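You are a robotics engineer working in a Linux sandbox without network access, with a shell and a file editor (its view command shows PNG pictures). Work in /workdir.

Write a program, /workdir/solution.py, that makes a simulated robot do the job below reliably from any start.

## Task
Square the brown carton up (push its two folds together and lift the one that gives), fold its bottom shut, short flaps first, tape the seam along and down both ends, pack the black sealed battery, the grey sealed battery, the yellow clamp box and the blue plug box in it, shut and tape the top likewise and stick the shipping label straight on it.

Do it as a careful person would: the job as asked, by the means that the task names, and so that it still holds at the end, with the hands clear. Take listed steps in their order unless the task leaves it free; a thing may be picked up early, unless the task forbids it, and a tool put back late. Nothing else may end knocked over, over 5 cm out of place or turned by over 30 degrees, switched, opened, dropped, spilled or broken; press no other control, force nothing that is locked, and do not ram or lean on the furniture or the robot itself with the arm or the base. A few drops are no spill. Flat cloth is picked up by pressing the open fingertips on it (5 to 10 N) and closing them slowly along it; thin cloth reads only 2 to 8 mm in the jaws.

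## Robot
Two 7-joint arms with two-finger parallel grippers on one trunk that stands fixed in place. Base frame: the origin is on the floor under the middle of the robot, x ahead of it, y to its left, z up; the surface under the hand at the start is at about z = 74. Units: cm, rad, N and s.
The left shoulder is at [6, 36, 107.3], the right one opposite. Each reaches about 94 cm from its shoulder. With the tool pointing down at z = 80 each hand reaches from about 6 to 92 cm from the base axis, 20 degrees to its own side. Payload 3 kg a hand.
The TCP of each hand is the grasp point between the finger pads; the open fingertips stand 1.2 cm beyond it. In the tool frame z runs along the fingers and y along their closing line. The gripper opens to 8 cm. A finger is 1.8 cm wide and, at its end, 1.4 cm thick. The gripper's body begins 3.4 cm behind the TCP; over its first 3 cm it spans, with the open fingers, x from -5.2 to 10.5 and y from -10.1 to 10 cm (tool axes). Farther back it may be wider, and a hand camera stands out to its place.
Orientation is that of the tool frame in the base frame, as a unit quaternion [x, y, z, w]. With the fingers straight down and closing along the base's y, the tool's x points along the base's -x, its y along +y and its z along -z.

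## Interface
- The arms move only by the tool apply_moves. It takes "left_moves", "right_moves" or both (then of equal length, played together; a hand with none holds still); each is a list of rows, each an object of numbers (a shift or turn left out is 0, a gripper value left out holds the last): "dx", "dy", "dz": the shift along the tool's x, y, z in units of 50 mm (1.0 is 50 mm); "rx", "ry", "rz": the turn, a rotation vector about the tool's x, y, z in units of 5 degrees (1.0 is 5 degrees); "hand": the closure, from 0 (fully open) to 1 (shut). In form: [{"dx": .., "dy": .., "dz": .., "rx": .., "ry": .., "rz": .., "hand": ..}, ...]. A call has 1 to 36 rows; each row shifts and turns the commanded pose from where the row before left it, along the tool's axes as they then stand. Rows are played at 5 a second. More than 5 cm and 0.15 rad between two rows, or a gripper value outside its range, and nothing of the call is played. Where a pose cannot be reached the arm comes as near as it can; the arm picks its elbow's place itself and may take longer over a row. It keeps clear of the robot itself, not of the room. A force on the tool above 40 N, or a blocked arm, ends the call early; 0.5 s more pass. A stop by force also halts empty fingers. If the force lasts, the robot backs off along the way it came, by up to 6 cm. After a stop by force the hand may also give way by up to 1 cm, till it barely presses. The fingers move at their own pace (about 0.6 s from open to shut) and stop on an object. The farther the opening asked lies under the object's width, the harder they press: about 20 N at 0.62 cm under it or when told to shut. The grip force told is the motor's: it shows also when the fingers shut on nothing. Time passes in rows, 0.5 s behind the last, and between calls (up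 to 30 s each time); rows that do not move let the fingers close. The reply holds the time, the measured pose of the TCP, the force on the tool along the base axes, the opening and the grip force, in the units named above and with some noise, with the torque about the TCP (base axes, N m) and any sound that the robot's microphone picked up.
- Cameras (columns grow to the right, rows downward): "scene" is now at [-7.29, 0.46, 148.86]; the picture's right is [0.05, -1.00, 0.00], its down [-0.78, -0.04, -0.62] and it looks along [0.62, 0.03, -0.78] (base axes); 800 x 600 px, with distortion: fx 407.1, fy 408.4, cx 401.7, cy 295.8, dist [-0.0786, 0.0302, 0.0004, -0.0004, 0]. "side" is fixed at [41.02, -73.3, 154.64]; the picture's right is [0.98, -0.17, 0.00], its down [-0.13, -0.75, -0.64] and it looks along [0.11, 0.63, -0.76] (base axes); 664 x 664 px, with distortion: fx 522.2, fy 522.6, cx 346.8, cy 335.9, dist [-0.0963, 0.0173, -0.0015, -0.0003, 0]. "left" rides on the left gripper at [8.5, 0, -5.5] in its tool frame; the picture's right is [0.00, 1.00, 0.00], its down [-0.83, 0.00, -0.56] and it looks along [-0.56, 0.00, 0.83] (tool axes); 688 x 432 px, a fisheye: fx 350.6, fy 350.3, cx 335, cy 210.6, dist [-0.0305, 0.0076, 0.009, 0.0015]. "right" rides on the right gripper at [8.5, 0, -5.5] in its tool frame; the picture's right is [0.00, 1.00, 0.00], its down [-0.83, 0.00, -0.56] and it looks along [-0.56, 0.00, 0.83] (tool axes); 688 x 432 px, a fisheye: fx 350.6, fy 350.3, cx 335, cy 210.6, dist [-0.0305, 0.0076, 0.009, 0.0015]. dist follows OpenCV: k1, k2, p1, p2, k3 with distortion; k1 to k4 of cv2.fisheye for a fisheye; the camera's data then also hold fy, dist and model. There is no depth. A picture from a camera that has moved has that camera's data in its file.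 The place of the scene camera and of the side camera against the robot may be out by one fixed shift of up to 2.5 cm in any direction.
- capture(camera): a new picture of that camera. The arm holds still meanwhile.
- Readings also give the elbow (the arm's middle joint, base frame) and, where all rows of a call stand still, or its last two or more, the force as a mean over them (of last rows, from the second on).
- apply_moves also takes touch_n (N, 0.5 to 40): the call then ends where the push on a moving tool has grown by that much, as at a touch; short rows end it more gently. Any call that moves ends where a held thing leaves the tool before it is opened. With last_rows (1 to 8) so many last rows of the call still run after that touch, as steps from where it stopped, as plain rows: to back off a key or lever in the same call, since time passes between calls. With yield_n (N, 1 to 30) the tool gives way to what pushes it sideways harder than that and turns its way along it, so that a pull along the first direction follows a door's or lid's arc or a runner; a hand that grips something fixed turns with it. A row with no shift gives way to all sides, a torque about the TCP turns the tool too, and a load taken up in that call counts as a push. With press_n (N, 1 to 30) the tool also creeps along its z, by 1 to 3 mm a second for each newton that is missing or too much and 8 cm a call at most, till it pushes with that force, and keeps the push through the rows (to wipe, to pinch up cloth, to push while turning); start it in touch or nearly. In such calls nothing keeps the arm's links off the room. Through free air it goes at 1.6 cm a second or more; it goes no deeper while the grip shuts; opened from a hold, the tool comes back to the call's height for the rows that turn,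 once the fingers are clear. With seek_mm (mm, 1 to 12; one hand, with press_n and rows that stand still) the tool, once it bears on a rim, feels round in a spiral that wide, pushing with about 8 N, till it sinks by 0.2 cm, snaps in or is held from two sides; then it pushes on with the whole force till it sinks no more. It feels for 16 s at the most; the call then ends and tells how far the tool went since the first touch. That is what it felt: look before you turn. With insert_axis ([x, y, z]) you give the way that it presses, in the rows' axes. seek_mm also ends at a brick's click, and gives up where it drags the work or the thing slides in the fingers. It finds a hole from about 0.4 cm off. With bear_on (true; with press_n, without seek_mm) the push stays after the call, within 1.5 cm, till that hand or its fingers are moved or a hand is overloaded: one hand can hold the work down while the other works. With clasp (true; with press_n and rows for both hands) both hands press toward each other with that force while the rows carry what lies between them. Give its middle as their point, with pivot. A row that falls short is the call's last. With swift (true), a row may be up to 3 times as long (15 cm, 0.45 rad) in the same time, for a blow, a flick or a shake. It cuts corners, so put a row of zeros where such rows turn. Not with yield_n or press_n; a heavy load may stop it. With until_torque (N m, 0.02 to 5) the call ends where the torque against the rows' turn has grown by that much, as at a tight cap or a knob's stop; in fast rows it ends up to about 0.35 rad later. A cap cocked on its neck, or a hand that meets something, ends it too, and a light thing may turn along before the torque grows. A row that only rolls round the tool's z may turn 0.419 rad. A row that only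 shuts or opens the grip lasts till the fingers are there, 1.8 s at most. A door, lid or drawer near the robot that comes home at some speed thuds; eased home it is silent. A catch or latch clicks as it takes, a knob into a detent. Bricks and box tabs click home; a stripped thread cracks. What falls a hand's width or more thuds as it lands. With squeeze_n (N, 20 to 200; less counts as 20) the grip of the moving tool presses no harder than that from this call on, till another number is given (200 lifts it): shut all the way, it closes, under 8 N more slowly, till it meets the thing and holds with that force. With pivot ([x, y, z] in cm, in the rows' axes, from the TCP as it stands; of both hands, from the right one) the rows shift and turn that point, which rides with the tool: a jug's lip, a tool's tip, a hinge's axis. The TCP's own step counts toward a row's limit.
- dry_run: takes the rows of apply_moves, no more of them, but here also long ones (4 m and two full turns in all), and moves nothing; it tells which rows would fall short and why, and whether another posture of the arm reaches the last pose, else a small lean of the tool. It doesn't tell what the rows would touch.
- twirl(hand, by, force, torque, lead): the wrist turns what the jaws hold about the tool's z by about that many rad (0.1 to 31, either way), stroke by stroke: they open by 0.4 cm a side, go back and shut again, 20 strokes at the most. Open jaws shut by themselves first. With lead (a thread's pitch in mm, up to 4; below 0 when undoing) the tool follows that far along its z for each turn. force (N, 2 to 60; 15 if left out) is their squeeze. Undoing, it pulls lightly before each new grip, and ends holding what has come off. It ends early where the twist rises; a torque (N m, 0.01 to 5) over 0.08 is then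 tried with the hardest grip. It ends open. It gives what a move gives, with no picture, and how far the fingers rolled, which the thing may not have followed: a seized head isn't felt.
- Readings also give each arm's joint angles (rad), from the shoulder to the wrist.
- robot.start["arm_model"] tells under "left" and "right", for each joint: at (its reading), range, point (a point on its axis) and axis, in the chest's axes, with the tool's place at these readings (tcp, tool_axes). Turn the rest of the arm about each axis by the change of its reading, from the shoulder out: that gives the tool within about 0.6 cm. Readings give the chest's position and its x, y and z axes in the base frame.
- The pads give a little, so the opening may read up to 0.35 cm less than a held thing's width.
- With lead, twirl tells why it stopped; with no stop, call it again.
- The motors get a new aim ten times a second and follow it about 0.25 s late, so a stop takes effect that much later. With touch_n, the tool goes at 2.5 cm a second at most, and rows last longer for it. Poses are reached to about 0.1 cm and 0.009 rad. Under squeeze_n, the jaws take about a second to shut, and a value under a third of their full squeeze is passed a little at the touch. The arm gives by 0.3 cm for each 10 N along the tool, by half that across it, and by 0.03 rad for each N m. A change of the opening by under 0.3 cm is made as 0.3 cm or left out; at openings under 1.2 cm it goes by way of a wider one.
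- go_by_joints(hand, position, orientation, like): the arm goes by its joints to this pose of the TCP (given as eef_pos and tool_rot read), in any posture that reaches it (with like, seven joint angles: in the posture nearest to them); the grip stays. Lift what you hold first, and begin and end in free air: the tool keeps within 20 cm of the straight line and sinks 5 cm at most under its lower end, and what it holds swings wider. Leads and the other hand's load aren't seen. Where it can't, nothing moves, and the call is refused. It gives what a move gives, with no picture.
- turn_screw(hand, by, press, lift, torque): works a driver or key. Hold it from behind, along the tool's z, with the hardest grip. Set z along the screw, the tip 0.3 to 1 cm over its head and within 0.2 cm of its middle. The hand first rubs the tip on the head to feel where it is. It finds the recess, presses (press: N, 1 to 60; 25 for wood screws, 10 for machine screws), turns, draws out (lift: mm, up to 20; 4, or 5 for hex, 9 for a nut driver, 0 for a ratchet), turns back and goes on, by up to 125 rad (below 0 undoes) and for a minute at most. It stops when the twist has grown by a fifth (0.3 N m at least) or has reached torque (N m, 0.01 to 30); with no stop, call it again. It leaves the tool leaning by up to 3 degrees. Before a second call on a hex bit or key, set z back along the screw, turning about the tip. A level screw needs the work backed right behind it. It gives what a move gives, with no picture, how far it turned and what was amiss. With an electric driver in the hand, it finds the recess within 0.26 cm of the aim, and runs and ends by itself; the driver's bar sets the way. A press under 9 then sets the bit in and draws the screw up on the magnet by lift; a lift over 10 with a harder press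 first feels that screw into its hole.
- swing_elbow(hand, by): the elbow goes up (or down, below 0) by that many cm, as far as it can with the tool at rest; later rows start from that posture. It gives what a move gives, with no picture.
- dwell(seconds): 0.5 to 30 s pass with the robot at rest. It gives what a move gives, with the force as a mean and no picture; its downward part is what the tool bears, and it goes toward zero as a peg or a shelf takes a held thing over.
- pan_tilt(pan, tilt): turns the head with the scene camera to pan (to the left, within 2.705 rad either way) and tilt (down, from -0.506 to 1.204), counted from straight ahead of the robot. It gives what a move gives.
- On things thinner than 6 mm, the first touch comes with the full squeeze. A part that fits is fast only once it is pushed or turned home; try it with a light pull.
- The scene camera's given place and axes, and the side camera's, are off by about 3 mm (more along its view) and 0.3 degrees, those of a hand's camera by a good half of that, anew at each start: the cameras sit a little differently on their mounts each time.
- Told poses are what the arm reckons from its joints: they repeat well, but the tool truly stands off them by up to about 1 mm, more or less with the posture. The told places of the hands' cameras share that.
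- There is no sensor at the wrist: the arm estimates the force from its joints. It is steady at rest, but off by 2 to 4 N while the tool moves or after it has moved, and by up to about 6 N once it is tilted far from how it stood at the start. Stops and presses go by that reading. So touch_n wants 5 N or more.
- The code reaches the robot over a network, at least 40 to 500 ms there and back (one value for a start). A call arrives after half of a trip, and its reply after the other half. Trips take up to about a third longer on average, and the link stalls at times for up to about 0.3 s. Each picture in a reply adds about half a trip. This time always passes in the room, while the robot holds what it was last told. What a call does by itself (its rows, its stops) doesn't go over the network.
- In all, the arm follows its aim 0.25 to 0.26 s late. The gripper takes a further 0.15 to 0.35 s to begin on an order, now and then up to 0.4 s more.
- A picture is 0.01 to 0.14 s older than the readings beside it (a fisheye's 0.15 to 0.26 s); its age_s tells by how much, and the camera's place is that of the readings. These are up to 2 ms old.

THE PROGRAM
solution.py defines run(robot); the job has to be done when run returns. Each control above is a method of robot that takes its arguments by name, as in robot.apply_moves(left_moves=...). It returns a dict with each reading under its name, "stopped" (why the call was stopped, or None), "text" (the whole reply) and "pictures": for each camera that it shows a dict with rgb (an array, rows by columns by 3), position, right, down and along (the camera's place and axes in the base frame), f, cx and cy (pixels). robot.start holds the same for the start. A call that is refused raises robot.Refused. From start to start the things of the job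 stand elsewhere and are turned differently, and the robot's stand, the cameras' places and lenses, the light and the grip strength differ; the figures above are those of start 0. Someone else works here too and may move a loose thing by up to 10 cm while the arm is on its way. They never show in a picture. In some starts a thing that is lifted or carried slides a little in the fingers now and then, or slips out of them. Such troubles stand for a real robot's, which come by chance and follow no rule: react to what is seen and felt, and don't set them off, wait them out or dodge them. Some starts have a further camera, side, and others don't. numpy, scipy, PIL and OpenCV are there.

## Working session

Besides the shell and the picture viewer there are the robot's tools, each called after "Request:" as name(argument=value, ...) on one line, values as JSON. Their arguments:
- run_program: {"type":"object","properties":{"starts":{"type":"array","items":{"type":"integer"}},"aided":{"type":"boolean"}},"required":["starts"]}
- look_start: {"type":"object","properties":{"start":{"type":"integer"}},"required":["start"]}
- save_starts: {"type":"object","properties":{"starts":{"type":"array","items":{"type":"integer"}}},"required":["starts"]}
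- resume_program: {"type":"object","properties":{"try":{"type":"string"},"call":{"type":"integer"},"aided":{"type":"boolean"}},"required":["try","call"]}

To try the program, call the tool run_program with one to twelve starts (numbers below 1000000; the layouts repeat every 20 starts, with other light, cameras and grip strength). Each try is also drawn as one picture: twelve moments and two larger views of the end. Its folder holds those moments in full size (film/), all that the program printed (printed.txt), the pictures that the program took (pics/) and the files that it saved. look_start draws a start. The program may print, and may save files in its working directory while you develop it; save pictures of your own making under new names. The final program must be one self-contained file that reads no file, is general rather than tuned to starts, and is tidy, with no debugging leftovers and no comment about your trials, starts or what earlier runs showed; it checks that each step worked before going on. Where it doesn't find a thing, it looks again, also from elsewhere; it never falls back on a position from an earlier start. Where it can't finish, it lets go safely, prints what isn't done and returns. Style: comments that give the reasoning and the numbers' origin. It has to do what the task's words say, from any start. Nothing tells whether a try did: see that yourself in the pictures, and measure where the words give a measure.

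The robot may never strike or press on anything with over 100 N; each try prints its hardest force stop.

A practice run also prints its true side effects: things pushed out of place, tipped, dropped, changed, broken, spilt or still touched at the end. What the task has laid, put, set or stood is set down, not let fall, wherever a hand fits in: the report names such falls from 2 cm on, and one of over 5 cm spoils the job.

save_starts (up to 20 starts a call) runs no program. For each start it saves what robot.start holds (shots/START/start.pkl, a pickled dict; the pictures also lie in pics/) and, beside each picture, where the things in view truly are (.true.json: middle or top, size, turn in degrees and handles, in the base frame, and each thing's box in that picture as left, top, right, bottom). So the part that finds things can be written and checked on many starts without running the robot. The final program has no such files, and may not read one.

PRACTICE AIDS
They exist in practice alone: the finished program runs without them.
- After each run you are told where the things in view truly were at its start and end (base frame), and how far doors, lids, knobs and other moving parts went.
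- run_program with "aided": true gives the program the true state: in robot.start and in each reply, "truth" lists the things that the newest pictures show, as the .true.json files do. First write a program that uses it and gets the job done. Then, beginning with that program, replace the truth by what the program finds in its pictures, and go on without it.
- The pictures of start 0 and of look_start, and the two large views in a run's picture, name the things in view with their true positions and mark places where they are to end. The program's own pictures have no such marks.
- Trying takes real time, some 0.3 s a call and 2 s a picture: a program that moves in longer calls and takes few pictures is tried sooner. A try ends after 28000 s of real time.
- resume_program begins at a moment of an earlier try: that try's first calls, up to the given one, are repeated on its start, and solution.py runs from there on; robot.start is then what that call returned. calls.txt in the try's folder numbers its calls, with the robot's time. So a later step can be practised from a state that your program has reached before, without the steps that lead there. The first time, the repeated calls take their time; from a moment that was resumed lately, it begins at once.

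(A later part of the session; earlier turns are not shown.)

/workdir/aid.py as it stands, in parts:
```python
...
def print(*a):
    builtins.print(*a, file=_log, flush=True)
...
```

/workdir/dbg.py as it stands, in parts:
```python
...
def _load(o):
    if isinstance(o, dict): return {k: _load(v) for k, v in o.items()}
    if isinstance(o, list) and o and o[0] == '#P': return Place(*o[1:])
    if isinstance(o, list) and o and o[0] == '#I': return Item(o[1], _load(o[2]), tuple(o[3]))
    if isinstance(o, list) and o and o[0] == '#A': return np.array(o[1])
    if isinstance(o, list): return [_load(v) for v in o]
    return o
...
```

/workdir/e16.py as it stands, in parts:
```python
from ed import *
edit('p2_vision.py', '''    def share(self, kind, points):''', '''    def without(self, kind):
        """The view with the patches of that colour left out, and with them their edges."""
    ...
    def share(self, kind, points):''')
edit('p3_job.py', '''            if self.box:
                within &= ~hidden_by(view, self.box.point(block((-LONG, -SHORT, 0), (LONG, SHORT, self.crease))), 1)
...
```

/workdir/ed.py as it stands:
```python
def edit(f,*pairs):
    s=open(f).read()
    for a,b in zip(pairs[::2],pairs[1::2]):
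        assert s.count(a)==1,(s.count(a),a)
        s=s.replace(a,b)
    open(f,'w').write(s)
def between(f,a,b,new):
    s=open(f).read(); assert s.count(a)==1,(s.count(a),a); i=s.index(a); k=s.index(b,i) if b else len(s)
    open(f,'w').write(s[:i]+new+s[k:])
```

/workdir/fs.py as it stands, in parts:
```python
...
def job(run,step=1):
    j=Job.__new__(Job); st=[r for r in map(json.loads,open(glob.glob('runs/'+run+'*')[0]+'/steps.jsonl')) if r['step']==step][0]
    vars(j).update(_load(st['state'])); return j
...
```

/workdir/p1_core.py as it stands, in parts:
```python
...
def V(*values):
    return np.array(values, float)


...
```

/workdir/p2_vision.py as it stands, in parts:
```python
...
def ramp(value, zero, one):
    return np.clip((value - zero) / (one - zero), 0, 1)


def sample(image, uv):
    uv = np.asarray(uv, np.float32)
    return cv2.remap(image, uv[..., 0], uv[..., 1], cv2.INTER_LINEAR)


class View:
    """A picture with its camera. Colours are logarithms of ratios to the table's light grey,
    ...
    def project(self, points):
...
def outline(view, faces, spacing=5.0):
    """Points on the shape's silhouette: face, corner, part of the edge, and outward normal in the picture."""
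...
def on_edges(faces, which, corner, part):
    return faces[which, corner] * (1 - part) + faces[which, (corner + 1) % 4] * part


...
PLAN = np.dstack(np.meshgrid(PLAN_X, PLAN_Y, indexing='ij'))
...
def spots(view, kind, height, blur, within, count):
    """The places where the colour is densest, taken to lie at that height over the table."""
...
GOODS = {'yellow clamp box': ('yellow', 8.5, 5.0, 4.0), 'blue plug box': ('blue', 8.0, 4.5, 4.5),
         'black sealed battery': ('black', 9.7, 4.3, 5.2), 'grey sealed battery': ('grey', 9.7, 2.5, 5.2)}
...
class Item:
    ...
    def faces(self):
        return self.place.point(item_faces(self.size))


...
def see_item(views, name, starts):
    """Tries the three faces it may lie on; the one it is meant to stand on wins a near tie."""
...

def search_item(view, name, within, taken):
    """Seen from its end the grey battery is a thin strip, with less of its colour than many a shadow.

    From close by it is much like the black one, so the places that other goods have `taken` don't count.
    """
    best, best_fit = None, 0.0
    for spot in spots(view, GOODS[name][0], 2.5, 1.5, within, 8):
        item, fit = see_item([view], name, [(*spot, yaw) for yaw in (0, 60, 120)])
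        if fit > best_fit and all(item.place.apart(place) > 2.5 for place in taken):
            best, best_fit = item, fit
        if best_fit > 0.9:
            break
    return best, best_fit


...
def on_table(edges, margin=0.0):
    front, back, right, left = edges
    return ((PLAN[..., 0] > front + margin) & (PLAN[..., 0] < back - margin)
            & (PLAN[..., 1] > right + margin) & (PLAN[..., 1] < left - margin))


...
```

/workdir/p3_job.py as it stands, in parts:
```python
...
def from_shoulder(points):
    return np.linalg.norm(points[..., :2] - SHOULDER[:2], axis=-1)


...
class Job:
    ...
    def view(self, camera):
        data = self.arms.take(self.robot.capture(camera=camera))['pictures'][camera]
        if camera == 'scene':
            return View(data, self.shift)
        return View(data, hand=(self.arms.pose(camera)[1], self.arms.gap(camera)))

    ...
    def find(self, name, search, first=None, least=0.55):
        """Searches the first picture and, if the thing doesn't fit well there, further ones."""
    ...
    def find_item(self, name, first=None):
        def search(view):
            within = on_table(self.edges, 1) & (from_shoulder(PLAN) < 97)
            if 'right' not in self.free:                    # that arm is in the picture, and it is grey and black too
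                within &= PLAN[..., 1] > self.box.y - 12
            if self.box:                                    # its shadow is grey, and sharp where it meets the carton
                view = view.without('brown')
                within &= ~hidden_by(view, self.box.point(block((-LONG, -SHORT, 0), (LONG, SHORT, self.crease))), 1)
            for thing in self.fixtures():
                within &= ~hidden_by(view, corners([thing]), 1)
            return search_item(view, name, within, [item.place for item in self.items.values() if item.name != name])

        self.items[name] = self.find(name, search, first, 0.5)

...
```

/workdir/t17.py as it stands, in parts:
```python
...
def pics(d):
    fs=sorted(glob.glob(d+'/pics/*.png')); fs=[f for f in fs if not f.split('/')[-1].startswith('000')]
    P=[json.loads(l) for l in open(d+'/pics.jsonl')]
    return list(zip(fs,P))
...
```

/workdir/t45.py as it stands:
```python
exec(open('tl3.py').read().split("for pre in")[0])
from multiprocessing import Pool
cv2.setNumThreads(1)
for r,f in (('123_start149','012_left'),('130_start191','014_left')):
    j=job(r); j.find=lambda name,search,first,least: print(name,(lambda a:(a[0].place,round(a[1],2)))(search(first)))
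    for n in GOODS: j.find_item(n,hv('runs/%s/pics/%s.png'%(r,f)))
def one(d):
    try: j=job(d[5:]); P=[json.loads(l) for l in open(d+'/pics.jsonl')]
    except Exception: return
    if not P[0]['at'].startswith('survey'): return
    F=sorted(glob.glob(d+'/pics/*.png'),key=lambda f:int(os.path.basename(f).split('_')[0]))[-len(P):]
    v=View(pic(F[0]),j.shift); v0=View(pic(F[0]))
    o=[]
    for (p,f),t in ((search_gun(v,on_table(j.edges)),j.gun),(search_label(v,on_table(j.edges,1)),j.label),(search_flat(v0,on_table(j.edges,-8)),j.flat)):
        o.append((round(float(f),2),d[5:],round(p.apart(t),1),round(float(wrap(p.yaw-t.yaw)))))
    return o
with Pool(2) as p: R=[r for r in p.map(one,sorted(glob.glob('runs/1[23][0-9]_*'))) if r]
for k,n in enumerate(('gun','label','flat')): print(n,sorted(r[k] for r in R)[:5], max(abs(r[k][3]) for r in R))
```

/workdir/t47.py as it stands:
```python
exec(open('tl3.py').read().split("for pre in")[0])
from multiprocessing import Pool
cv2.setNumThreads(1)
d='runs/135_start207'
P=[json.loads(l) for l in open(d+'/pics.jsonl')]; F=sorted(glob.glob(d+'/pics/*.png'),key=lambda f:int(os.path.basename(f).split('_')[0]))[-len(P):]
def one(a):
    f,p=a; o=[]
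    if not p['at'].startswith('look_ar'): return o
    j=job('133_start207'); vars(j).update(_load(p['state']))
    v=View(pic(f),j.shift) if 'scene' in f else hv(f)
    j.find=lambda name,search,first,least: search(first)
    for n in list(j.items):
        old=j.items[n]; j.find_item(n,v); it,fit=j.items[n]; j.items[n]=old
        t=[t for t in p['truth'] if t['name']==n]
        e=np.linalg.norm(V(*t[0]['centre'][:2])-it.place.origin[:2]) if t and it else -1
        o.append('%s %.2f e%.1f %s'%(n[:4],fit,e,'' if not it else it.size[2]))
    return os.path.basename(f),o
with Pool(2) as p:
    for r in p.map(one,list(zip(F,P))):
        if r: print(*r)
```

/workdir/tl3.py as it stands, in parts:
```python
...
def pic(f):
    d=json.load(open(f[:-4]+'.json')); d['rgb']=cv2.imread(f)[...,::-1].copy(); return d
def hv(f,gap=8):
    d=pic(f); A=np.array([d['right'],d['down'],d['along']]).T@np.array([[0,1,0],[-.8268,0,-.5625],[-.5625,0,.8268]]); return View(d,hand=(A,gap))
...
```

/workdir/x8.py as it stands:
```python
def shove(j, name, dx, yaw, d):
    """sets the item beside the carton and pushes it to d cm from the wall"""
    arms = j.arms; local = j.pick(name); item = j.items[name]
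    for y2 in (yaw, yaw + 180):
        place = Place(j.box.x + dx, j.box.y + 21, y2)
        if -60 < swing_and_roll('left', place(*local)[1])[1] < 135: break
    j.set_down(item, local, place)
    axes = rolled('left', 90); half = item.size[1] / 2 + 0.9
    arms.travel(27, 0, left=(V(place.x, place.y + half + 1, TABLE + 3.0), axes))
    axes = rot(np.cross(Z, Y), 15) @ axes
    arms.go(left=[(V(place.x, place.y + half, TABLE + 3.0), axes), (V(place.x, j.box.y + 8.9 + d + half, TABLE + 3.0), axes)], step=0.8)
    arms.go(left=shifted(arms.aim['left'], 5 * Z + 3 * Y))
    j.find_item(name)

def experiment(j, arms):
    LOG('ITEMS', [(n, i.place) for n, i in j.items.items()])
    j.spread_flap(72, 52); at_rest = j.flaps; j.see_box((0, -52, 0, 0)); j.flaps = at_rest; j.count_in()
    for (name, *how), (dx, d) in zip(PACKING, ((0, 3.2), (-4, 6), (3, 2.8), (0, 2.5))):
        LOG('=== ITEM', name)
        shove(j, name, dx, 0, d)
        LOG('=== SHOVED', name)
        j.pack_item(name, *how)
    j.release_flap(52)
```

View /workdir/v/a.png

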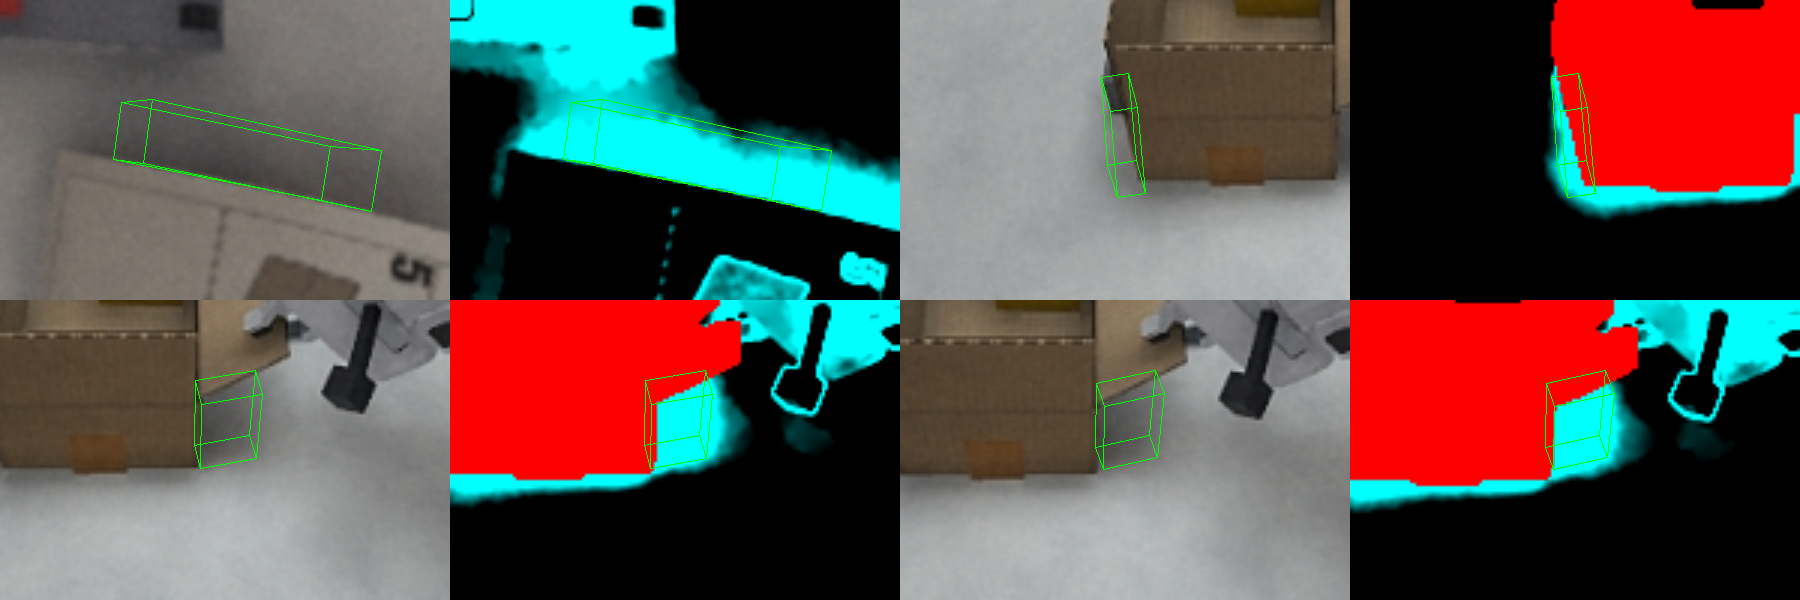

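```bash
cd /workdir && cat t39.py | head -30; cat > t49.py <<'EOF'
exec(open('tl3.py').read().split("for pre in")[0])
from multiprocessing import Pool
cv2.setNumThreads(1)
def contrast(view,faces):
    *where,normal=outline(view,faces)
    if not len(normal): return 0
    uv=view.project(on_edges(faces,*where))
    l=sample(view.light,uv[:,None]+normal[:,None]*np.arange(-4,4.1,1)[:,None])
    return np.median((l[:,3:]-l[:,:-3]).max(1))
N='grey sealed battery'
def one(a):
    d,f,p=a; o=[]
    t=[t for t in (p.get('truth') or []) if t['name']==N]
    if not t: return o
    j=job('133_start207' if '135' in d else d[5:]); 
    if p['at'].startswith('look_ar'): vars(j).update(_load(p['state']))
    v=View(pic(f),j.shift) if 'scene' in f else hv(f)
    w=on_table(j.edges,1)&(from_shoulder(PLAN)<97)
    for spot in spots(v,'grey',2.5,1.5,w,8):
        it,fit=see_item([v],N,[(*spot,y) for y in (0,60,120)])
        if fit>0.45:
            e=np.linalg.norm(V(*t[0]['centre'][:2])-it.place.origin[:2])
            o.append((e<2,round(float(contrast(v,it.faces())),2),round(float(fit),2),f[5:],it.place))
    return o
L=[]
for d in ['runs/135_start207']+sorted(glob.glob('runs/133_*')):
    P=[json.loads(l) for l in open(d+'/pics.jsonl')]; F=sorted(glob.glob(d+'/pics/*.png'),key=lambda f:int(os.path.basename(f).split('_')[0]))[-len(P):]
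    L+=[(d,f,p) for f,p in zip(F,P) if p['at'].startswith(('look_ar','survey'))]
with Pool(2) as p: R=sum(p.map(one,L),[])
print(len(L)); T=sorted([r[1:4] for r in R if r[0]]); print('true',len(T),T[:8],T[-1])
for r in sorted([r[1:] for r in R if not r[0]],key=lambda r:-r[0]): print(r)
EOF
OMP_NUM_THREADS=1 python3 t49.py | cut -c1-700 | head -70
```

```text
exec(open('tl3.py').read().split("for pre in")[0])
from multiprocessing import Pool
import re
cv2.setNumThreads(1)
TR={}
for d in sorted(glob.glob('runs/1[23][0-9]_*')):
    if not os.path.exists(d+'/pics.jsonl'): continue
    for l in open(d+'/pics.jsonl'):
        p=json.loads(l)
        if p['at'].startswith('survey') and p['truth']:
            for t in p['truth']:
                if t['name'] in GOODS: TR.setdefault((int(d.split('start')[1])%20,t['name']),t['centre'])
def one(d):
    P=[json.loads(l) for l in open(d+'/pics.jsonl')]
    if not P or not P[0]['at'].startswith('survey'): return
    F=sorted(glob.glob(d+'/pics/*.png'),key=lambda f:int(os.path.basename(f).split('_')[0]))[-len(P):]
    try: j=job(d[5:])
    except Exception: return
    view=View(pic(F[0]),j.shift); out=[]
    j.items={}; j.free=HANDS
    res={}
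    def find(name,search,first,least):
        res[name]=search(first); return res[name][0]
    j.find=find
    for name in GOODS:
        j.find_item(name,view); it,fit=res[name]
        if it is None: del j.items[name]
        t=TR.get((int(d.split('start')[1])%20,name))
        err=99 if it is None else -1 if t is None else math.hypot(it.place.x-t[0],it.place.y-t[1])
        if err>1.5 or err<0 or fit<0.6 or it.size!=GOODS[name][1:]: out.append('%s fit %.2f err %.1f %s %s'%(name[:5],fit,err,it and it.place,it and it.size))
41
true 37 [(0.12, 0.76, '135_start207/pics/445_left.png'), (0.16, 0.72, '135_start207/pics/445_left.png'), (0.17, 0.69, '135_start207/pics/292_left.png'), (0.32, 0.78, '135_start207/pics/445_left.png'), (0.33, 0.69, '133_start206/pics/005_scene.png'), (0.34, 0.65, '133_start206/pics/005_scene.png'), (0.39, 0.85, '133_start201/pics/005_scene.png'), (0.39, 0.85, '133_start201/pics/005_scene.png')] (0.62, 0.9, '133_start200/pics/003_scene.png')
(0.4, 0.61, '135_start207/pics/296_left.png', (82.2, 21.9, -6.4 deg))
(0.38, 0.57, '135_start207/pics/393_left.png', (83.0, 21.8, -6.4 deg))
(0.35, 0.61, '135_start207/pics/292_left.png', (85.7, 21.5, 173.5 deg))
(0.34, 0.55, '135_start207/pics/296_left.png', (83.5, -13.0, 153.6 deg))
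(0.33, 0.46, '135_start207/pics/445_left.png', (83.4, -13.1, 152.4 deg))
(0.32, 0.5, '135_start207/pics/397_left.png', (83.5, -12.9, 152.6 deg))
(0.31, 0.57, '135_start207/pics/393_left.png', (83.5, -12.9, 154.0 deg))
(0.3, 0.58, '133_start204/pics/005_scene.png', (35.7, -48.2, 33.8 deg))
(0.3, 0.58, '133_start204/pics/005_scene.png', (35.7, -48.2, 33.7 deg))
(0.29, 0.46, '135_start207/pics/292_left.png', (83.5, -12.9, -26.1 deg))
(0.27, 0.56, '135_start207/pics/445_left.png', (88.0, 21.2, 173.3 deg))
(0.23, 0.5, '133_start208/pics/005_scene.png', (48.2, -44.1, 11.8 deg))
(0.22, 0.5, '133_start205/pics/005_scene.png', (41.6, -37.5, 34.9 deg))
(0.22, 0.5, '133_start205/pics/005_scene.png', (41.6, -37.5, 35.0 deg))
(0.22, 0.55, '133_start205/pics/039_scene.png', (41.5, -37.6, 34.7 deg))
(0.22, 0.55, '133_start205/pics/039_scene.png', (41.5, -37.6, 214.9 deg))
(0.22, 0.5, '133_start208/pics/005_scene.png', (48.2, -44.1, 11.9 deg))
(0.21, 0.49, '133_start204/pics/005_scene.png', (36.5, -49.0, 33.4 deg))
(0.21, 0.46, '133_start209/pics/368_scene.png', (72.8, -17.9, 14.6 deg))
(0.2, 0.52, '133_start201/pics/005_scene.png', (31.0, -41.2, 33.7 deg))
(0.2, 0.52, '133_start201/pics/005_scene.png', (30.9, -41.2, 33.5 deg))
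(0.2, 0.47, '133_start206/pics/005_scene.png', (42.3, -48.6, 34.7 deg))
(0.2, 0.47, '133_start206/pics/005_scene.png', (42.3, -48.6, 34.6 deg))
(0.2, 0.46, '133_start210/pics/005_scene.png', (47.4, -60.4, 31.8 deg))
(0.17, 0.49, '133_start202/pics/005_scene.png', (36.8, -39.0, 213.4 deg))
(0.17, 0.49, '133_start202/pics/005_scene.png', (36.8, -39.0, 33.4 deg))
(0.17, 0.49, '133_start202/pics/005_scene.png', (36.8, -39.0, 33.4 deg))
(0.15, 0.49, '133_start211/pics/006_scene.png', (31.7, -43.1, 35.1 deg))
(0.15, 0.49, '133_start211/pics/006_scene.png', (31.7, -43.1, 35.0 deg))
(0.14, 0.47, '133_start209/pics/336_scene.png', (32.2, -40.2, 32.5 deg))
(0.14, 0.47, '133_start209/pics/336_scene.png', (32.2, -40.2, 32.5 deg))
(0.13, 0.46, '133_start209/pics/368_scene.png', (32.2, -40.2, 32.4 deg))
(0.12, 0.54, '133_start209/pics/005_scene.png', (32.1, -39.9, 31.7 deg))
(0.12, 0.54, '133_start209/pics/005_scene.png', (32.1, -39.9, 31.8 deg))
(0.12, 0.6, '133_start209/pics/368_scene.png', (41.2, -3.7, 109.7 deg))
(0.12, 0.56, '133_start209/pics/368_scene.png', (62.1, -14.4, 40.5 deg))
(0.11, 0.63, '135_start207/pics/294_scene.png', (40.5, -4.5, 121.8 deg))
(0.11, 0.57, '135_start207/pics/343_scene.png', (40.5, -4.6, 121.8 deg))
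(0.11, 0.7, '133_start200/pics/003_scene.png', (91.4, -1.2, -0.5 deg))
(0.11, 0.6, '133_start209/pics/336_scene.png', (41.4, -3.9, 114.5 deg))
(0.1, 0.51, '135_start207/pics/304_scene.png', (40.1, -4.5, 114.2 deg))
(0.1, 0.57, '135_start207/pics/405_scene.png', (40.1, -4.6, 112.8 deg))
(0.1, 0.63, '135_start207/pics/441_scene.png', (40.0, -4.5, 112.7 deg))
(0.1, 0.57, '135_start207/pics/461_scene.png', (40.4, -4.6, 121.6 deg))
(0.09, 0.51, '135_start207/pics/345_scene.png', (40.1, -4.5, 114.0 deg))
(0.09, 0.57, '135_start207/pics/395_scene.png', (40.2, -4.6, 114.4 deg))
(0.09, 0.51, '135_start207/pics/443_scene.png', (40.2, -4.6, 116.3 deg))
(0.09, 0.57, '135_start207/pics/455_scene.png', (40.3, -4.5, 119.8 deg))
(0.09, 0.57, '135_start207/pics/463_scene.png', (40.5, -4.6, 121.4 deg))
(0.09, 0.63, '135_start207/pics/471_scene.png', (40.1, -4.6, 113.3 deg))
(0.08, 0.46, '135_start207/pics/391_scene.png', (43.8, -5.1, 168.2 deg))
(0.08, 0.45, '135_start207/pics/453_scene.png', (43.6, -4.8, -8.2 deg))
(0.07, 0.61, '135_start207/pics/290_scene.png', (42.1, -4.8, -26.3 deg))
(0.07, 0.46, '135_start207/pics/469_scene.png', (43.5, -4.8, 171.7 deg))
```

```bash
cd /workdir && cat > e17.py <<'EOF'
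from ed import *
edit('p2_vision.py', '''def search_item(view, name, within, taken):''', '''def crispness(view, faces):
    """From 0 to 1: within 0.6 cm the light rises by 0.3 or more at the grey battery's outline, by 0.1 at a shadow's."""
    *where, normal = outline(view, faces)
    if not len(normal):
        return 0.0
    offsets = np.arange(-0.8, 0.9, 0.2) * view.focal[0] / np.linalg.norm(faces.mean((0, 1)) - view.eye)
    light = sample(view.light, view.project(on_edges(faces, *where))[:, None] + normal[:, None] * offsets[:, None])
    return ramp(np.median((light[:, 3:] - light[:, :-3]).max(1)), 0.06, 0.22)


def search_item(view, name, within, taken):''',
'''        item, fit = see_item([view], name, [(*spot, yaw) for yaw in (0, 60, 120)])
''', '''        item, fit = see_item([view], name, [(*spot, yaw) for yaw in (0, 60, 120)])
        if item and GOODS[name][0] == 'grey':
            fit *= crispness(view, item.faces())
''')
edit('p3_job.py', "self.items[name] = self.find(name, search, first, 0.5)", "self.items[name] = self.find(name, search, first, 0.65 if self.box else 0.5)    # the carton may hide some of it")
EOF
PYTHONPATH=. python3 e17.py; ./mk; OMP_NUM_THREADS=1 python3 t47.py; OMP_NUM_THREADS=1 python3 t39.py;  OMP_NUM_THREADS=1 python3 t45.py | head -8
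```

```text
290_scene.png ['yell 0.00 e-1.0 ', 'blue 0.87 e0.7 4.5', 'blac 0.94 e0.6 5.2', 'grey 0.85 e0.7 5.2']
292_left.png ['yell 1.00 e0.2 4.0', 'blue 1.00 e0.1 4.5', 'blac 0.00 e-1.0 ', 'grey 0.64 e0.3 5.2']
294_scene.png ['yell 0.00 e-1.0 ', 'blue 0.86 e0.6 4.5', 'blac 0.94 e0.6 5.2', 'grey 0.92 e0.7 5.2']
296_left.png ['yell 1.00 e0.2 4.0', 'blue 1.00 e0.1 4.5', 'blac 0.00 e-1.0 ', 'grey 0.57 e8.3 5.2']
304_scene.png ['yell 1.00 e0.6 4.0', 'blue 0.87 e0.7 4.5', 'blac 0.94 e0.6 5.2', 'grey 0.85 e0.6 5.2']
343_scene.png ['blue 1.00 e0.5 4.5', 'blac 1.00 e0.6 5.2', 'grey 0.92 e0.7 5.2']
345_scene.png ['blue 1.00 e0.5 4.5', 'blac 1.00 e0.6 5.2', 'grey 0.92 e0.7 5.2']
352_scene.png ['blue 1.00 e0.6 4.5', 'blac 1.00 e0.6 5.2', 'grey 0.92 e0.7 5.2']
391_scene.png ['blac 0.00 e-1.0 ', 'grey 0.92 e0.7 5.2']
393_left.png ['blac 0.90 e0.1 5.2', 'grey 0.58 e8.3 5.2']
395_scene.png ['blac 0.00 e-1.0 ', 'grey 0.92 e0.7 5.2']
397_left.png ['blac 0.90 e0.2 5.2', 'grey 0.57 e8.3 5.2']
405_scene.png ['blac 1.00 e0.6 5.2', 'grey 0.92 e0.7 5.2']
441_scene.png ['grey 0.04 e8.9 5.2']
443_scene.png ['grey 0.06 e24.5 9.7']
445_left.png ['grey 0.73 e0.4 5.2']
453_scene.png ['grey 0.82 e0.3 2.5']
455_scene.png ['grey 0.92 e0.4 2.5']
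461_scene.png ['grey 0.82 e0.4 2.5']
463_scene.png ['grey 0.82 e0.3 2.5']
469_scene.png ['grey 0.92 e0.4 2.5']
471_scene.png ['grey 0.83 e0.3 2.5']
59 pictures
129_start166 ['yello fit 0.92 err 0.5 (70.6, 16.9, -65.0 deg) (8.5, 4.0, 5.0)']
129_start172 ['grey  fit 0.74 err 0.8 (39.5, 28.1, 80.4 deg) (9.7, 5.2, 2.5)']
133_start206 ['yello fit 0.92 err 0.7 (70.3, 17.5, 113.7 deg) (8.5, 4.0, 5.0)', 'grey  fit 0.56 err 1.0 (48.6, 37.0, 18.7 deg) (9.7, 2.5, 5.2)']
yellow clamp box ((55.0, 53.9, -20.1 deg), 1.0)Traceback (most recent call last):
  File "/workdir/t45.py", line 6, in <module>
    for n in GOODS: j.find_item(n,hv('runs/%s/pics/%s.png'%(r,f)))
                    ~~~~~~~~~~~^^^^^^^^^^^^^^^^^^^^^^^^^^^^^^^^^^^
  File "<string>", line 1067, in find_item
  File "/workdir/t45.py", line 5, in <lambda>
    j=job(r); j.find=lambda name,search,first,least: print(name,(lambda a:(a[0].place,round(a[1],2)))(search(first)))
                                                                                                      ~~~~~~^^^^^^^
  File "<string>", line 1065, in search
AttributeError: 'NoneType' object has no attribute 'name'
```

```bash
cd /workdir && sed -i 's/ramp(np.median((light\[:, 3:\] - light\[:, :-3\]).max(1)), 0.06, 0.22)/ramp(np.percentile((light[:, 3:] - light[:, :-3]).max(1), 35), 0.05, 0.19)/' p2_vision.py && sed -i 's/at the grey battery.s outline, by 0.1 at a shadow.s/at most of the grey battery'"'"'s outline, by 0.1 at a shadow'"'"'s/' p2_vision.py && ./mk && OMP_NUM_THREADS=1 python3 t47.py | sed 's/.yell[^,]*, //; s/.blue[^,]*, //; s/.blac[^,]*, //'; OMP_NUM_THREADS=1 python3 t39.py; sed -n '/^def crispness/,/^def search_flat/p' p2_vision.py
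```

```text
290_scene.png ['grey 0.85 e0.7 5.2']
292_left.png ['grey 0.53 e0.3 5.2']
294_scene.png ['grey 0.92 e0.7 5.2']
296_left.png ['grey 0.12 e8.3 5.2']
304_scene.png ['grey 0.84 e0.6 5.2']
343_scene.png ['grey 0.92 e0.7 5.2']
345_scene.png ['grey 0.92 e0.7 5.2']
352_scene.png ['grey 0.92 e0.7 5.2']
391_scene.png ['grey 0.92 e0.7 5.2']
393_left.png ['grey 0.21 e18.6 5.2']
395_scene.png ['grey 0.92 e0.7 5.2']
397_left.png ['grey 0.10 e8.3 5.2']
405_scene.png ['grey 0.92 e0.7 5.2']
441_scene.png ['grey 0.07 e25.0 9.7']
443_scene.png ['grey 0.09 e24.5 9.7']
445_left.png ['grey 0.73 e0.4 5.2']
453_scene.png ['grey 0.82 e0.3 2.5']
455_scene.png ['grey 0.92 e0.4 2.5']
461_scene.png ['grey 0.82 e0.4 2.5']
463_scene.png ['grey 0.82 e0.3 2.5']
469_scene.png ['grey 0.92 e0.4 2.5']
471_scene.png ['grey 0.83 e0.3 2.5']
59 pictures
129_start166 ['yello fit 0.92 err 0.5 (70.6, 16.9, -65.0 deg) (8.5, 4.0, 5.0)']
129_start172 ['grey  fit 0.74 err 0.8 (39.5, 28.1, 80.4 deg) (9.7, 5.2, 2.5)']
133_start206 ['yello fit 0.92 err 0.7 (70.3, 17.5, 113.7 deg) (8.5, 4.0, 5.0)', 'grey  fit 0.59 err 1.0 (48.6, 37.0, 18.7 deg) (9.7, 2.5, 5.2)']
def crispness(view, faces):
    """From 0 to 1: within 0.6 cm the light rises by 0.3 or more at most of the grey battery's outline, by 0.1 at a shadow's."""
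    *where, normal = outline(view, faces)
    if not len(normal):
        return 0.0
    offsets = np.arange(-0.8, 0.9, 0.2) * view.focal[0] / np.linalg.norm(faces.mean((0, 1)) - view.eye)
    light = sample(view.light, view.project(on_edges(faces, *where))[:, None] + normal[:, None] * offsets[:, None])
    return ramp(np.percentile((light[:, 3:] - light[:, :-3]).max(1), 35), 0.05, 0.19)


def search_item(view, name, within, taken):
    """Seen from its end the grey battery is a thin strip, with less of its colour than many a shadow.

    From close by it is much like the black one, so the places that other goods have `taken` don't count.
    """
    best, best_fit = None, 0.0
    for spot in spots(view, GOODS[name][0], 2.5, 1.5, within, 8):
        item, fit = see_item([view], name, [(*spot, yaw) for yaw in (0, 60, 120)])
        if item and GOODS[name][0] == 'grey':
            fit *= crispness(view, item.faces())
        if fit > best_fit and all(item.place.apart(place) > 2.5 for place in taken):
            best, best_fit = item, fit
        if best_fit > 0.9:
            break
    return best, best_fit


def search_flat(view, within):
```

```bash
cd /workdir && sed -i 's/self.find(name, search, first, 0.65 if self.box else 0.5)    # the carton may hide some of it/self.find(name, search, first, 0.5)/' p3_job.py && ./mk x=x8.py 133_start207 6
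```

```text
try 133_start207 call 214
```

Request:
resume_program(try="133_start207", call=214, aided=true)

```text
start 207: the program crashed; ended at 886 s after 192 calls; force stops 3, the hardest at 40 N; side effects: pk carton back top is still touched; picture: runs/136_start207/film.png
truly, at the start (base frame, cm): brown carton middle [36.7, 10.8, 74.2], turned -91.0 degrees; black sealed battery middle [37.2, 28.5, 76.9], turned 174.0 degrees; brown carton inside top [32.2, 10.8, 82.8], turned -91.0 degrees; grey sealed battery middle [62.3, 24.0, 76.9], turned 141.0 degrees; yellow clamp box middle [60.2, -8.7, 76.0], turned 127.0 degrees; blue plug box middle [49.2, 41.7, 76.2], turned -10.0 degrees; shipping label middle [61.0, -37.5, 81.5], turned -94.0 degrees; carton leaflet middle [81.3, -0.5, 87.3], turned -97.0 degrees; brown carton back top flap middle [45.8, -6.3, 75.2], turned to 0.0 degrees (shut 90.0, open 0.0); brown carton right top flap middle [45.4, -9.9, 74.5], turned to -0.0 degrees (shut 90.0, open 0.0); label feeder middle [63.6, -37.7, 77.7], turned -94.0 degrees; brown carton left top flap middle [45.7, 14.2, 74.9], turned to 0.0 degrees (shut 90.0, open 0.0); brown carton back wall middle [36.5, -6.2, 75.2], turned to 178.0 degrees (shut 90.0, open 0.0); brown carton right wall middle [36.4, -9.7, 74.5], turned to 2.0 degrees (shut 90.0, open 0.0); brown carton front top flap middle [46.1, 10.6, 74.2], turned to 0.0 degrees (shut 90.0, open 0.0); brown carton left wall middle [36.8, 14.3, 74.9], turned to 2.0 degrees (shut 90.0, open 0.0)
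truly, at the end (base frame, cm): brown carton middle [50.5, 15.7, 79.6], turned 0.0 degrees; black sealed battery middle [45.4, 4.5, 77.7], turned 90.0 degrees; brown carton inside top [50.5, 7.1, 74.9], turned 0.0 degrees; grey sealed battery middle [50.7, 18.4, 76.9], turned 180.0 degrees; yellow clamp box middle [59.9, 4.0, 76.8], turned 89.0 degrees; blue plug box middle [41.0, 4.5, 77.1], turned -90.0 degrees; shipping label middle [61.0, -37.5, 81.5], turned -94.0 degrees; brown carton back top flap middle [50.8, -5.2, 87.0], turned to -50.7 degrees (shut 90.0, open 0.0); brown carton back wall middle [50.8, -1.7, 79.2], turned to 91.0 degrees (shut 90.0, open 0.0); brown carton left top flap middle [38.5, 6.8, 88.4], turned to 0.9 degrees (shut 90.0, open 0.0); brown carton left wall middle [38.5, 7.0, 79.4], turned to 89.0 degrees (shut 90.0, open 0.0); brown carton back bottom flap middle [50.8, 2.7, 74.2], turned to 88.9 degrees (shut 90.0, open 0.0); brown carton left bottom flap middle [42.8, 7.2, 74.7], turned to 89.6 degrees (shut 90.0, open 0.0); brown carton front top flap middle [50.5, 15.6, 89.0], turned to -1.4 degrees (shut 90.0, open 0.0); brown carton right top flap middle [62.8, 6.8, 88.4], turned to 0.0 degrees (shut 90.0, open 0.0); brown carton front bottom flap middle [50.5, 11.5, 74.3], turned to 88.9 degrees (shut 90.0, open 0.0)
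truly, parts that move: brown carton back top flap turns from 90 (shut) to 0 (open) degrees: 0 at the start, -71.6 to 0.6 on the way, -50.7 at the end; brown carton right top flap turns from 90 (shut) to 0 (open) degrees: -0 at the start, -0 to -0 on the way, 0 at the end; brown carton left top flap turns from 90 (shut) to 0 (open) degrees: 0 at the start, 0 to 1.3 on the way, 0.9 at the end; brown carton back wall turns from 90 (shut) to 0 (open) degrees: 178 at the start, 90.9 to 178 on the way, 91 at the end; brown carton right wall turns from 90 (shut) to 0 (open) degrees: 2 at the start, 2 to 89.1 on the way, 89 at the end; brown carton front top flap turns from 90 (shut) to 0 (open) degrees: 0 at the start, -1.5 to 0.8 on the way, -1.4 at the end; brown carton left wall turns from 90 (shut) to 0 (open) degrees: 2 at the start, 2 to 89.1 on the way, 89 at the end; brown carton front bottom flap turns from 90 (shut) to 0 (open) degrees: 90.2 at the start, 88.9 to 90.2 on the way, 88.9 at the end
Traceback (most recent call last):
  File "solution.py", line 2389, in run
    j=Job(robot); _job[0]=j; vars(j).update(_load(RESUME["state"])); experiment(j,j.arms)
                                                                     ~~~~~~~~~~^^^^^^^^^^
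  File "solution.py", line 2385, in experiment
    j.pack_item(name, *how)
    ~~~~~~~~~~~^^^^^^^^^^^^
  File "solution.py", line 2120, in pack_item
    local, item = self.pick(name), self.items[name]
                  ~~~~~~~~~^^^^^^
  File "solution.py", line 1236, in pick
    self.draw_out(name)
    ~~~~~~~~~~~~~^^^^^^
  File "solution.py", line 2318, in g
    r = f(*a, **k); LOG('       >', name, show(r, *a)); return r
  File "solution.py", line 1201, in draw_out
    raise Trouble('the %s lies where the hand does not get at it' % name)
<run_path>.Trouble: the grey sealed battery lies where the hand does not get at it
```

```bash
cd /workdir && grep -n "=== \|draw_out\|find_item\|STOP\|stopped\|choose_grip\|still_there" runs/136_start207/log.txt | cut -c1-200 | tail -40; sed -n '/    def put_in/,/    def on_label_end/p' p3_job.py
```

```text
68: 567.8 draw_out:335 L[50.5,28.6,84.2] F[0,2,1] g0.0   
73:       > find_item ('yellow clamp box', (50.9, 28.3, -0.6 deg), (8.5, 5.0, 4.0), '[50.6, 27.9, 76.0] 180.0 t0')
74:       > draw_out ('yellow clamp box', (50.9, 28.3, -0.6 deg), (8.5, 5.0, 4.0), '[50.6, 27.9, 76.0] 180.0 t0')
80:       > still_there (np.True_, 'yellow clamp box', (50.6, 27.7, -0.3 deg), (8.5, 5.0, 4.0), '[50.6, 27.9, 76.0] 180.0 t0')
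100:=== ITEM blue plug box
106:       > still_there (np.True_, 'blue plug box', (70.0, 32.9, 269.9 deg), (8.0, 4.5, 4.5), '[70.0, 33.2, 76.2] -90.0 t0')
122:       > find_item ('blue plug box', (47.0, 22.1, 0.4 deg), (8.0, 4.5, 4.5), '[46.7, 21.7, 76.2] 0.0 t0')
123:=== SHOVED blue plug box
127:       > find_item ('blue plug box', (47.0, 22.1, 0.4 deg), (8.0, 4.5, 4.5), '[46.7, 21.7, 76.2] 0.0 t0')
130: 664.7 draw_out:331 L[47.0,22.1,85.8] F[-2,0,3] g0.0  J[0.3,0.1,0.0,2.6,-0.0,0.4,-1.2]  
131: 668.9 draw_out:332 L[47.0,22.1,79.7] F[-1,1,2] g0.0   !! row 18 (left hand): TOUCH
132: 670.0 draw_out:334 L[47.1,22.2,79.7] F[-1,0,2] g0.0   !! row 3 (left hand): the force on the tool passed its limit at 40 N (the readings are from after the stop)
133: 671.1 draw_out:335 L[47.1,22.3,84.6] F[-1,0,2] g0.0   
137:       > find_item ('blue plug box', (47.0, 22.1, 0.5 deg), (8.0, 4.5, 4.5), '[46.8, 21.7, 76.2] 0.0 t0')
138:       > draw_out ('blue plug box', (47.0, 22.1, 0.5 deg), (8.0, 4.5, 4.5), '[46.8, 21.7, 76.2] 0.0 t0')
142:       > find_item ('blue plug box', (47.0, 22.1, 0.9 deg), (8.0, 4.5, 4.5), '[46.8, 21.7, 76.2] 0.0 t0')
145: 684.5 draw_out:331 L[47.0,22.1,85.7] F[-2,2,-1] g0.0  J[0.3,0.1,0.0,2.6,0.0,0.4,-1.3]  
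146: 688.5 draw_out:332 L[47.0,22.1,79.7] F[-2,1,1] g0.0   !! row 17 (left hand): the force on the tool passed its limit at 40 N (the readings are from after the stop)
147: 691.3 draw_out:334 L[51.5,29.9,79.7] F[-2,1,6] g0.0   !! row 10 (left hand): the force on the tool passed its limit at 40 N (the readings are from after the stop)
148: 692.5 draw_out:335 L[51.4,29.8,84.6] F[-2,0,0] g0.0   
152:       > find_item ('blue plug box', (51.1, 28.9, 0.5 deg), (8.0, 4.5, 4.5), '[50.8, 28.5, 76.2] 0.0 t0')
153:       > draw_out ('blue plug box', (51.1, 28.9, 0.5 deg), (8.0, 4.5, 4.5), '[50.8, 28.5, 76.2] 0.0 t0')
159:       > still_there (np.True_, 'blue plug box', (50.9, 28.3, -0.1 deg), (8.0, 4.5, 4.5), '[50.8, 28.5, 76.2] 0.0 t0')
179:=== ITEM black sealed battery
185:       > still_there (np.True_, 'black sealed battery', (70.0, 42.9, 269.8 deg), (9.7, 4.3, 5.2), '[69.9, 43.1, 76.9] 90.0 t0')
206:       > find_item ('black sealed battery', (53.7, 18.3, -0.1 deg), (9.7, 4.3, 5.2), '[53.6, 18.5, 76.9] 180.0 t0')
207:=== SHOVED black sealed battery
221:       > find_item ('black sealed battery', (53.6, 18.2, 0.0 deg), (9.7, 4.3, 5.2), '[53.6, 18.5, 76.9] 180.0 t0')
224: 789.5 draw_out:331 L[53.3,18.8,86.2] F[-1,0,2] g0.0  J[0.2,0.2,0.1,2.4,1.6,0.4,-2.7]  
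225: 793.2 draw_out:332 L[53.3,18.8,81.0] F[-2,2,4] g0.0 B[50.5,7.2,75.0]/0 C[50.5,15.7,79.7]/0/t92 kt=-50  !! row 16 (left hand): TOUCH
226: 796.6 draw_out:334 L[47.0,29.9,81.0] F[-1,-3,12] g0.0 B[50.5,7.2,75.0]/0 C[50.5,15.7,79.7]/0/t92 kb=88 kt=-50 w=89  
227: 797.8 draw_out:335 L[46.8,30.1,85.7] F[0,2,1] g0.0   
232:       > find_item ('black sealed battery', (47.3, 30.1, -0.7 deg), (9.7, 4.3, 5.2), '[47.1, 29.7, 76.9] 179.0 t0')
233:       > draw_out ('black sealed battery', (47.3, 30.1, -0.7 deg), (9.7, 4.3, 5.2), '[47.1, 29.7, 76.9] 179.0 t0')
239:       > still_there (np.True_, 'black sealed battery', (47.4, 29.5, -1.0 deg), (9.7, 4.3, 5.2), '[47.1, 29.7, 76.9] 179.0 t0')
257:=== ITEM grey sealed battery
267:       > still_there (np.True_, 'grey sealed battery', (75.1, 26.9, -0.2 deg), (9.7, 2.5, 5.2), '[75.1, 27.1, 76.9] 180.0 t0')
317:       > find_item ('grey sealed battery', (50.6, 18.1, -0.6 deg), (9.7, 2.5, 5.2), '[50.7, 18.4, 76.9] 180.0 t0')
318:=== SHOVED grey sealed battery
356:       > find_item ('grey sealed battery', (49.3, 16.7, -0.6 deg), (9.7, 5.2, 2.5), '[50.7, 18.4, 76.9] 180.0 t0')
    def put_in(self, item, end, lean, opening):
        arms, (long, wide, high) = self.arms, item.size

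        def inside(x, height, lean=0, y=PACK_Y):
            return self.box(V(x, y, height), rot(Y, -lean) @ frame(-Z, Y))

        # As far toward the end as the hand's body (10.3 to each side, 3.4 up) stays 0.4 cm off the wall.
        x = end * (11.6 - 10.3 * cos(lean) + 3.4 * sin(lean))
        down = FLOOR + (high - GRIP_DEPTH) * cos(lean) + wide / 2 * sin(lean)
        above, low = FLOOR + high + TERMINALS + 2, 4.1
        # The item passes the right wall's edge with 1 cm to spare; only then does the camera need room at the left flap.
        entry, passed = long / 2 - 7.5, self.crease + high - GRIP_DEPTH - 0.6
        if not self.carry(item, inside(0, 27, y=entry)):
            return
        if not arms.go(left=[inside(0, passed, y=entry), inside(0, passed - 1, y=-3.2), inside(0, 11, y=-3.2),
                             inside(end * 0.8, above + 1.5)], step=2, may_stop=True):
            arms.go(left=[inside(x, down + 2, end * lean), inside(x, down - 0.05, end * lean)], step=0.4, turn=3, touch_n=12)
        if arms.pose('left')[0][2] > TABLE + down + 1.6 and self.still_holds(item):
            raise Trouble('the %s does not go into the carton' % item.name)
        del self.put_back['left']
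        if not self.holds(item):
            return
        # Opening slowly lets a leaning item settle onto its base.
        arms.go(left=[(*arms.aim['left'], gap) for gap in np.linspace(wide, min(OPEN, wide + (3 if lean else 1)), 4)])
        arms.go(left=[inside(x, above + 0.6, end * lean), inside(-end * 0.9, above)], step=1, turn=5)
        if opening is not None:
            arms.jaws(0, 'left')
            if lean > 10:
                arms.go(left=inside(-end * 0.9, low), step=0.5, touch_n=12)
            else:       # it stands too near the middle for upright fingers to get behind it
                arms.go(left=[inside(-end * 3.1, above - 0.4, -end * 20), inside(-end * 3.1, low + 1.1, -end * 20),
                              inside(-end, low + 0.7)], step=0.5, turn=4, touch_n=15)
            blocked = arms.go(left=inside(end * 1.3, low, -4 if lean > 10 else 0), step=0.5, turn=4, touch_n=20)
            if opening and not blocked:
                arms.go(left=[(*arms.aim['left'], gap) for gap in np.linspace(0.8, opening, 10)])
                arms.jaws(4, 'left')
        arms.go(left=[inside(0, above), inside(0, 11, y=-3.3), inside(0, 27, y=-3.3)], step=3)

    def count_in(self):
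        """Measures the area in the carton where no card shows from above, at the height of the goods' tops.

        If that has grown by a good part of the next item's smallest side, the item is in.
        """
        self.arms.travel(27, OPEN, left=self.box(V(0, 1, 27), frame(-Z, Y)))
        grid = [(x, y, 4.5) for x in np.arange(-11.5, 11.6, 0.5) for y in np.arange(-8, 8.1, 0.5)]
        before, self.filled = self.filled, (1 - self.view('left').share('brown', self.box.point(grid))) * len(grid) / 4
        for name in [name for name, *_ in PACKING if name in self.items][:1]:
            if self.filled - before > 0.4 * GOODS[name][1] * min(GOODS[name][2:]):
                del self.items[name]

    def pack_item(self, name, end, lean, opening):
        for _ in range(5):
            local, item = self.pick(name), self.items[name]
            if abs(local[1][2, 0]) > 0.1:                   # taken at a slant, it would not go in upright
                self.set_aside(name, local, self.kept_free())
                continue
            self.put_in(item, end, lean, opening)
            self.count_in()
            if name not in self.items:
                return
            self.find_item(name)
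        raise Trouble('the %s could not be packed' % name)

    def pack(self):
        """The right hand holds its flap out of the way, and the carton with it, while the left one packs.

        It needs 52 degrees to keep clear of the left hand. A flap that springs back from there by more
        than about 15 degrees slowly tips the empty carton, so it is first bent well beyond.
        """
        self.spread_flap(72, 52)
        at_rest = self.flaps
        self.see_box((0, -52, 0, 0))
        self.flaps = at_rest
        self.count_in()
        for name, *how in PACKING:
            if name in self.items:
                self.pack_item(name, *how)
        self.release_flap(52)

    # -------------------------------------------------------------------------- labelling

    @staticmethod
    def on_label_end(place, deg, gap, lean, lift=0.0):
```

```bash
cd /workdir && sed -n 268,360p runs/136_start207/log.txt | cut -c1-170 | grep -v "park\|unwind" | head -60; cat > t47.py <<'EOF'
exec(open('tl3.py').read().split("for pre in")[0])
from multiprocessing import Pool
cv2.setNumThreads(1)
d='runs/136_start207'
P=[json.loads(l) for l in open(d+'/pics.jsonl')]; F=sorted(glob.glob(d+'/pics/*.png'),key=lambda f:int(os.path.basename(f).split('_')[0]))[-len(P):]
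def one(a):
    f,p=a; o=[]
    if not p['at'].startswith('look_ar'): return o
    j=job('133_start207'); vars(j).update(_load(p['state']))
    if len(j.items)>1: return
    v=View(pic(f),j.shift) if 'scene' in f else hv(f)
    j.find=lambda name,search,first,least: search(first)
    for n in list(j.items):
        old=j.items[n]; j.find_item(n,v); it,fit=j.items[n]; j.items[n]=old
        t=[t for t in p['truth'] if t['name']==n]
        e=np.linalg.norm(V(*t[0]['centre'][:2])-it.place.origin[:2]) if t and it else -1
        o.append('%s %.2f e%.1f %s'%(n[:4],fit,e,'' if not it else it.size[2]))
    return os.path.basename(f),o
with Pool(2) as p:
    for r in p.map(one,list(zip(F,P))):
        if r: print(*r)
EOF
OMP_NUM_THREADS=1 python3 t47.py
```

```text
 843.6 pick:373 L[75.0,26.9,83.2] F[-2,-0,1] g4.9 ft=-2 kt=-50 w=89  
 846.0 pick:374 L[75.1,26.9,78.7] F[0,0,1] g4.9   
 847.7 pick:375 L[75.1,26.9,78.7] F[0,0,2] g2.5/43N R[43.0,-7.2,88.5] F[0,-0,1] g0.3   
 849.0 pick:377 L[75.1,27.0,86.7] F[-0,2,-4] g2.5/43N   
 853.2 carry:391 L[50.8,27.9,85.2] F[-2,1,-2] g2.5/43N   
 857.2 set_down:404 L[50.8,28.0,78.7] F[-2,1,-0] g2.5/44N   
 858.4 set_down:407 L[50.8,28.0,78.7] F[-1,1,2] g4.9 R[43.0,-7.2,88.5] F[-1,-0,1] g0.3   
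 859.4 set_down:409 L[50.8,28.0,86.7] F[-2,-0,1] g4.9   
 864.5 shove:1501 L[50.8,31.1,77.0] F[-2,1,1] g0.0 kt=-50 w=89 J[0.2,0.4,-0.0,2.5,0.1,0.2,-1.5]  
 868.1 shove:1503 L[50.8,20.7,77.0] F[-2,3,1] g0.0   
 869.1 shove:1504 L[50.8,23.7,82.0] F[0,1,1] g0.0 kt=-51 w=89  
 874.1 look_aroun:152 PIC ['scene']
       > refine [ 31.8  63.2 -60.5] fit 0.10
       > refine [32.  64.5 93.2] fit 0.32
       > refine [30.8 61.7 99.9] fit 0.20
       > refine [38.4 13.5 87. ] fit 0.73
       > refine [41.7 16.5 10.8] fit 0.55
       > refine [39.5 16.4 12.8] fit 0.58
       > refine [ 40.3  -2.9 118.8] fit 0.43
       > refine [ 42.6  -4.1 121.2] fit 0.33
       > refine [39.9 -4.8 95.9] fit 0.60
       > refine [ 30.6  64.5 -85.9] fit 0.38
       > refine [ 32.   64.7 -86.5] fit 0.32
       > refine [ 30.8  61.7 104.2] fit 0.19
       > refine [30.6 64.6 94.3] fit 0.38
       > refine [32.  64.  93.4] fit 0.32
       > refine [ 30.7  61.7 -75.5] fit 0.19
       > refine [38.4 13.5 86. ] fit 0.73
       > refine [39.7 13.5 87.3] fit 0.82
       > refine [38.2 15.7 89.7] fit 0.50
       > refine [42.  17.8 11.8] fit 0.64
       > refine [39.7 13.6 87.8] fit 0.82
       > refine [38.1 15.1 61.2] fit 0.33
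 878.4 look_aroun:158 L[66.9,14.9,110.8] F[-3,1,-0] g8.0  J[0.2,0.3,0.2,1.5,-0.3,1.4,-1.1]  
 878.4 look_aroun:159 PIC ['left']
       > refine [52.1 18.1 -0.9] fit 0.72
       > refine [49.2 16.8 -0. ] fit 0.79
       > refine [50.9 18.1 -2.8] fit 0.71
       > refine [52.1 18.1  0.1] fit 0.73
       > refine [50.5 16.8  0.1] fit 0.71
       > refine [ 50.9  18.2 177.2] fit 0.71
       > refine [50.6 18.1 -0.6] fit 0.77
       > refine [47.4 16.8  0.5] fit 0.57
       > refine [ 50.9  18.2 177.7] fit 0.70
       > refine [ 87.7  21.3 173.5] fit 0.56
       > refine [86.1 17.2 68.4] fit 0.17
       > refine [85.2 21.5 -6.6] fit 0.56
       > find_item ('grey sealed battery', (50.6, 18.1, -0.6 deg), (9.7, 2.5, 5.2), '[50.7, 18.4, 76.9] 180.0 t0')
=== SHOVED grey sealed battery
 882.0 look_aroun:152 PIC ['scene']
       > refine [30.7 63.4 94.9] fit 0.33
       > refine [ 32.   64.  -86.6] fit 0.32
       > refine [ 30.7  62.  100.2] fit 0.19
       > refine [42.6 18.2  8.7] fit 0.50
       > refine [39.8 13.8 88.2] fit 0.73
       > refine [38.1 15.3 71.6] fit 0.56
       > refine [ 40.7  -3.  124.6] fit 0.46
       > refine [ 43.5  -4.7 125.3] fit 0.33
       > refine [ 40.1  -4.6 104.2] fit 0.75
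       > refine [ 30.6  63.9 -85.8] fit 0.33
451_scene.png ['grey 0.03 e8.7 5.2']
453_left.png ['grey 0.77 e0.3 5.2']
455_scene.png ['grey 0.06 e25.4 9.7']
457_left.png ['grey 0.71 e2.2 2.5']
```

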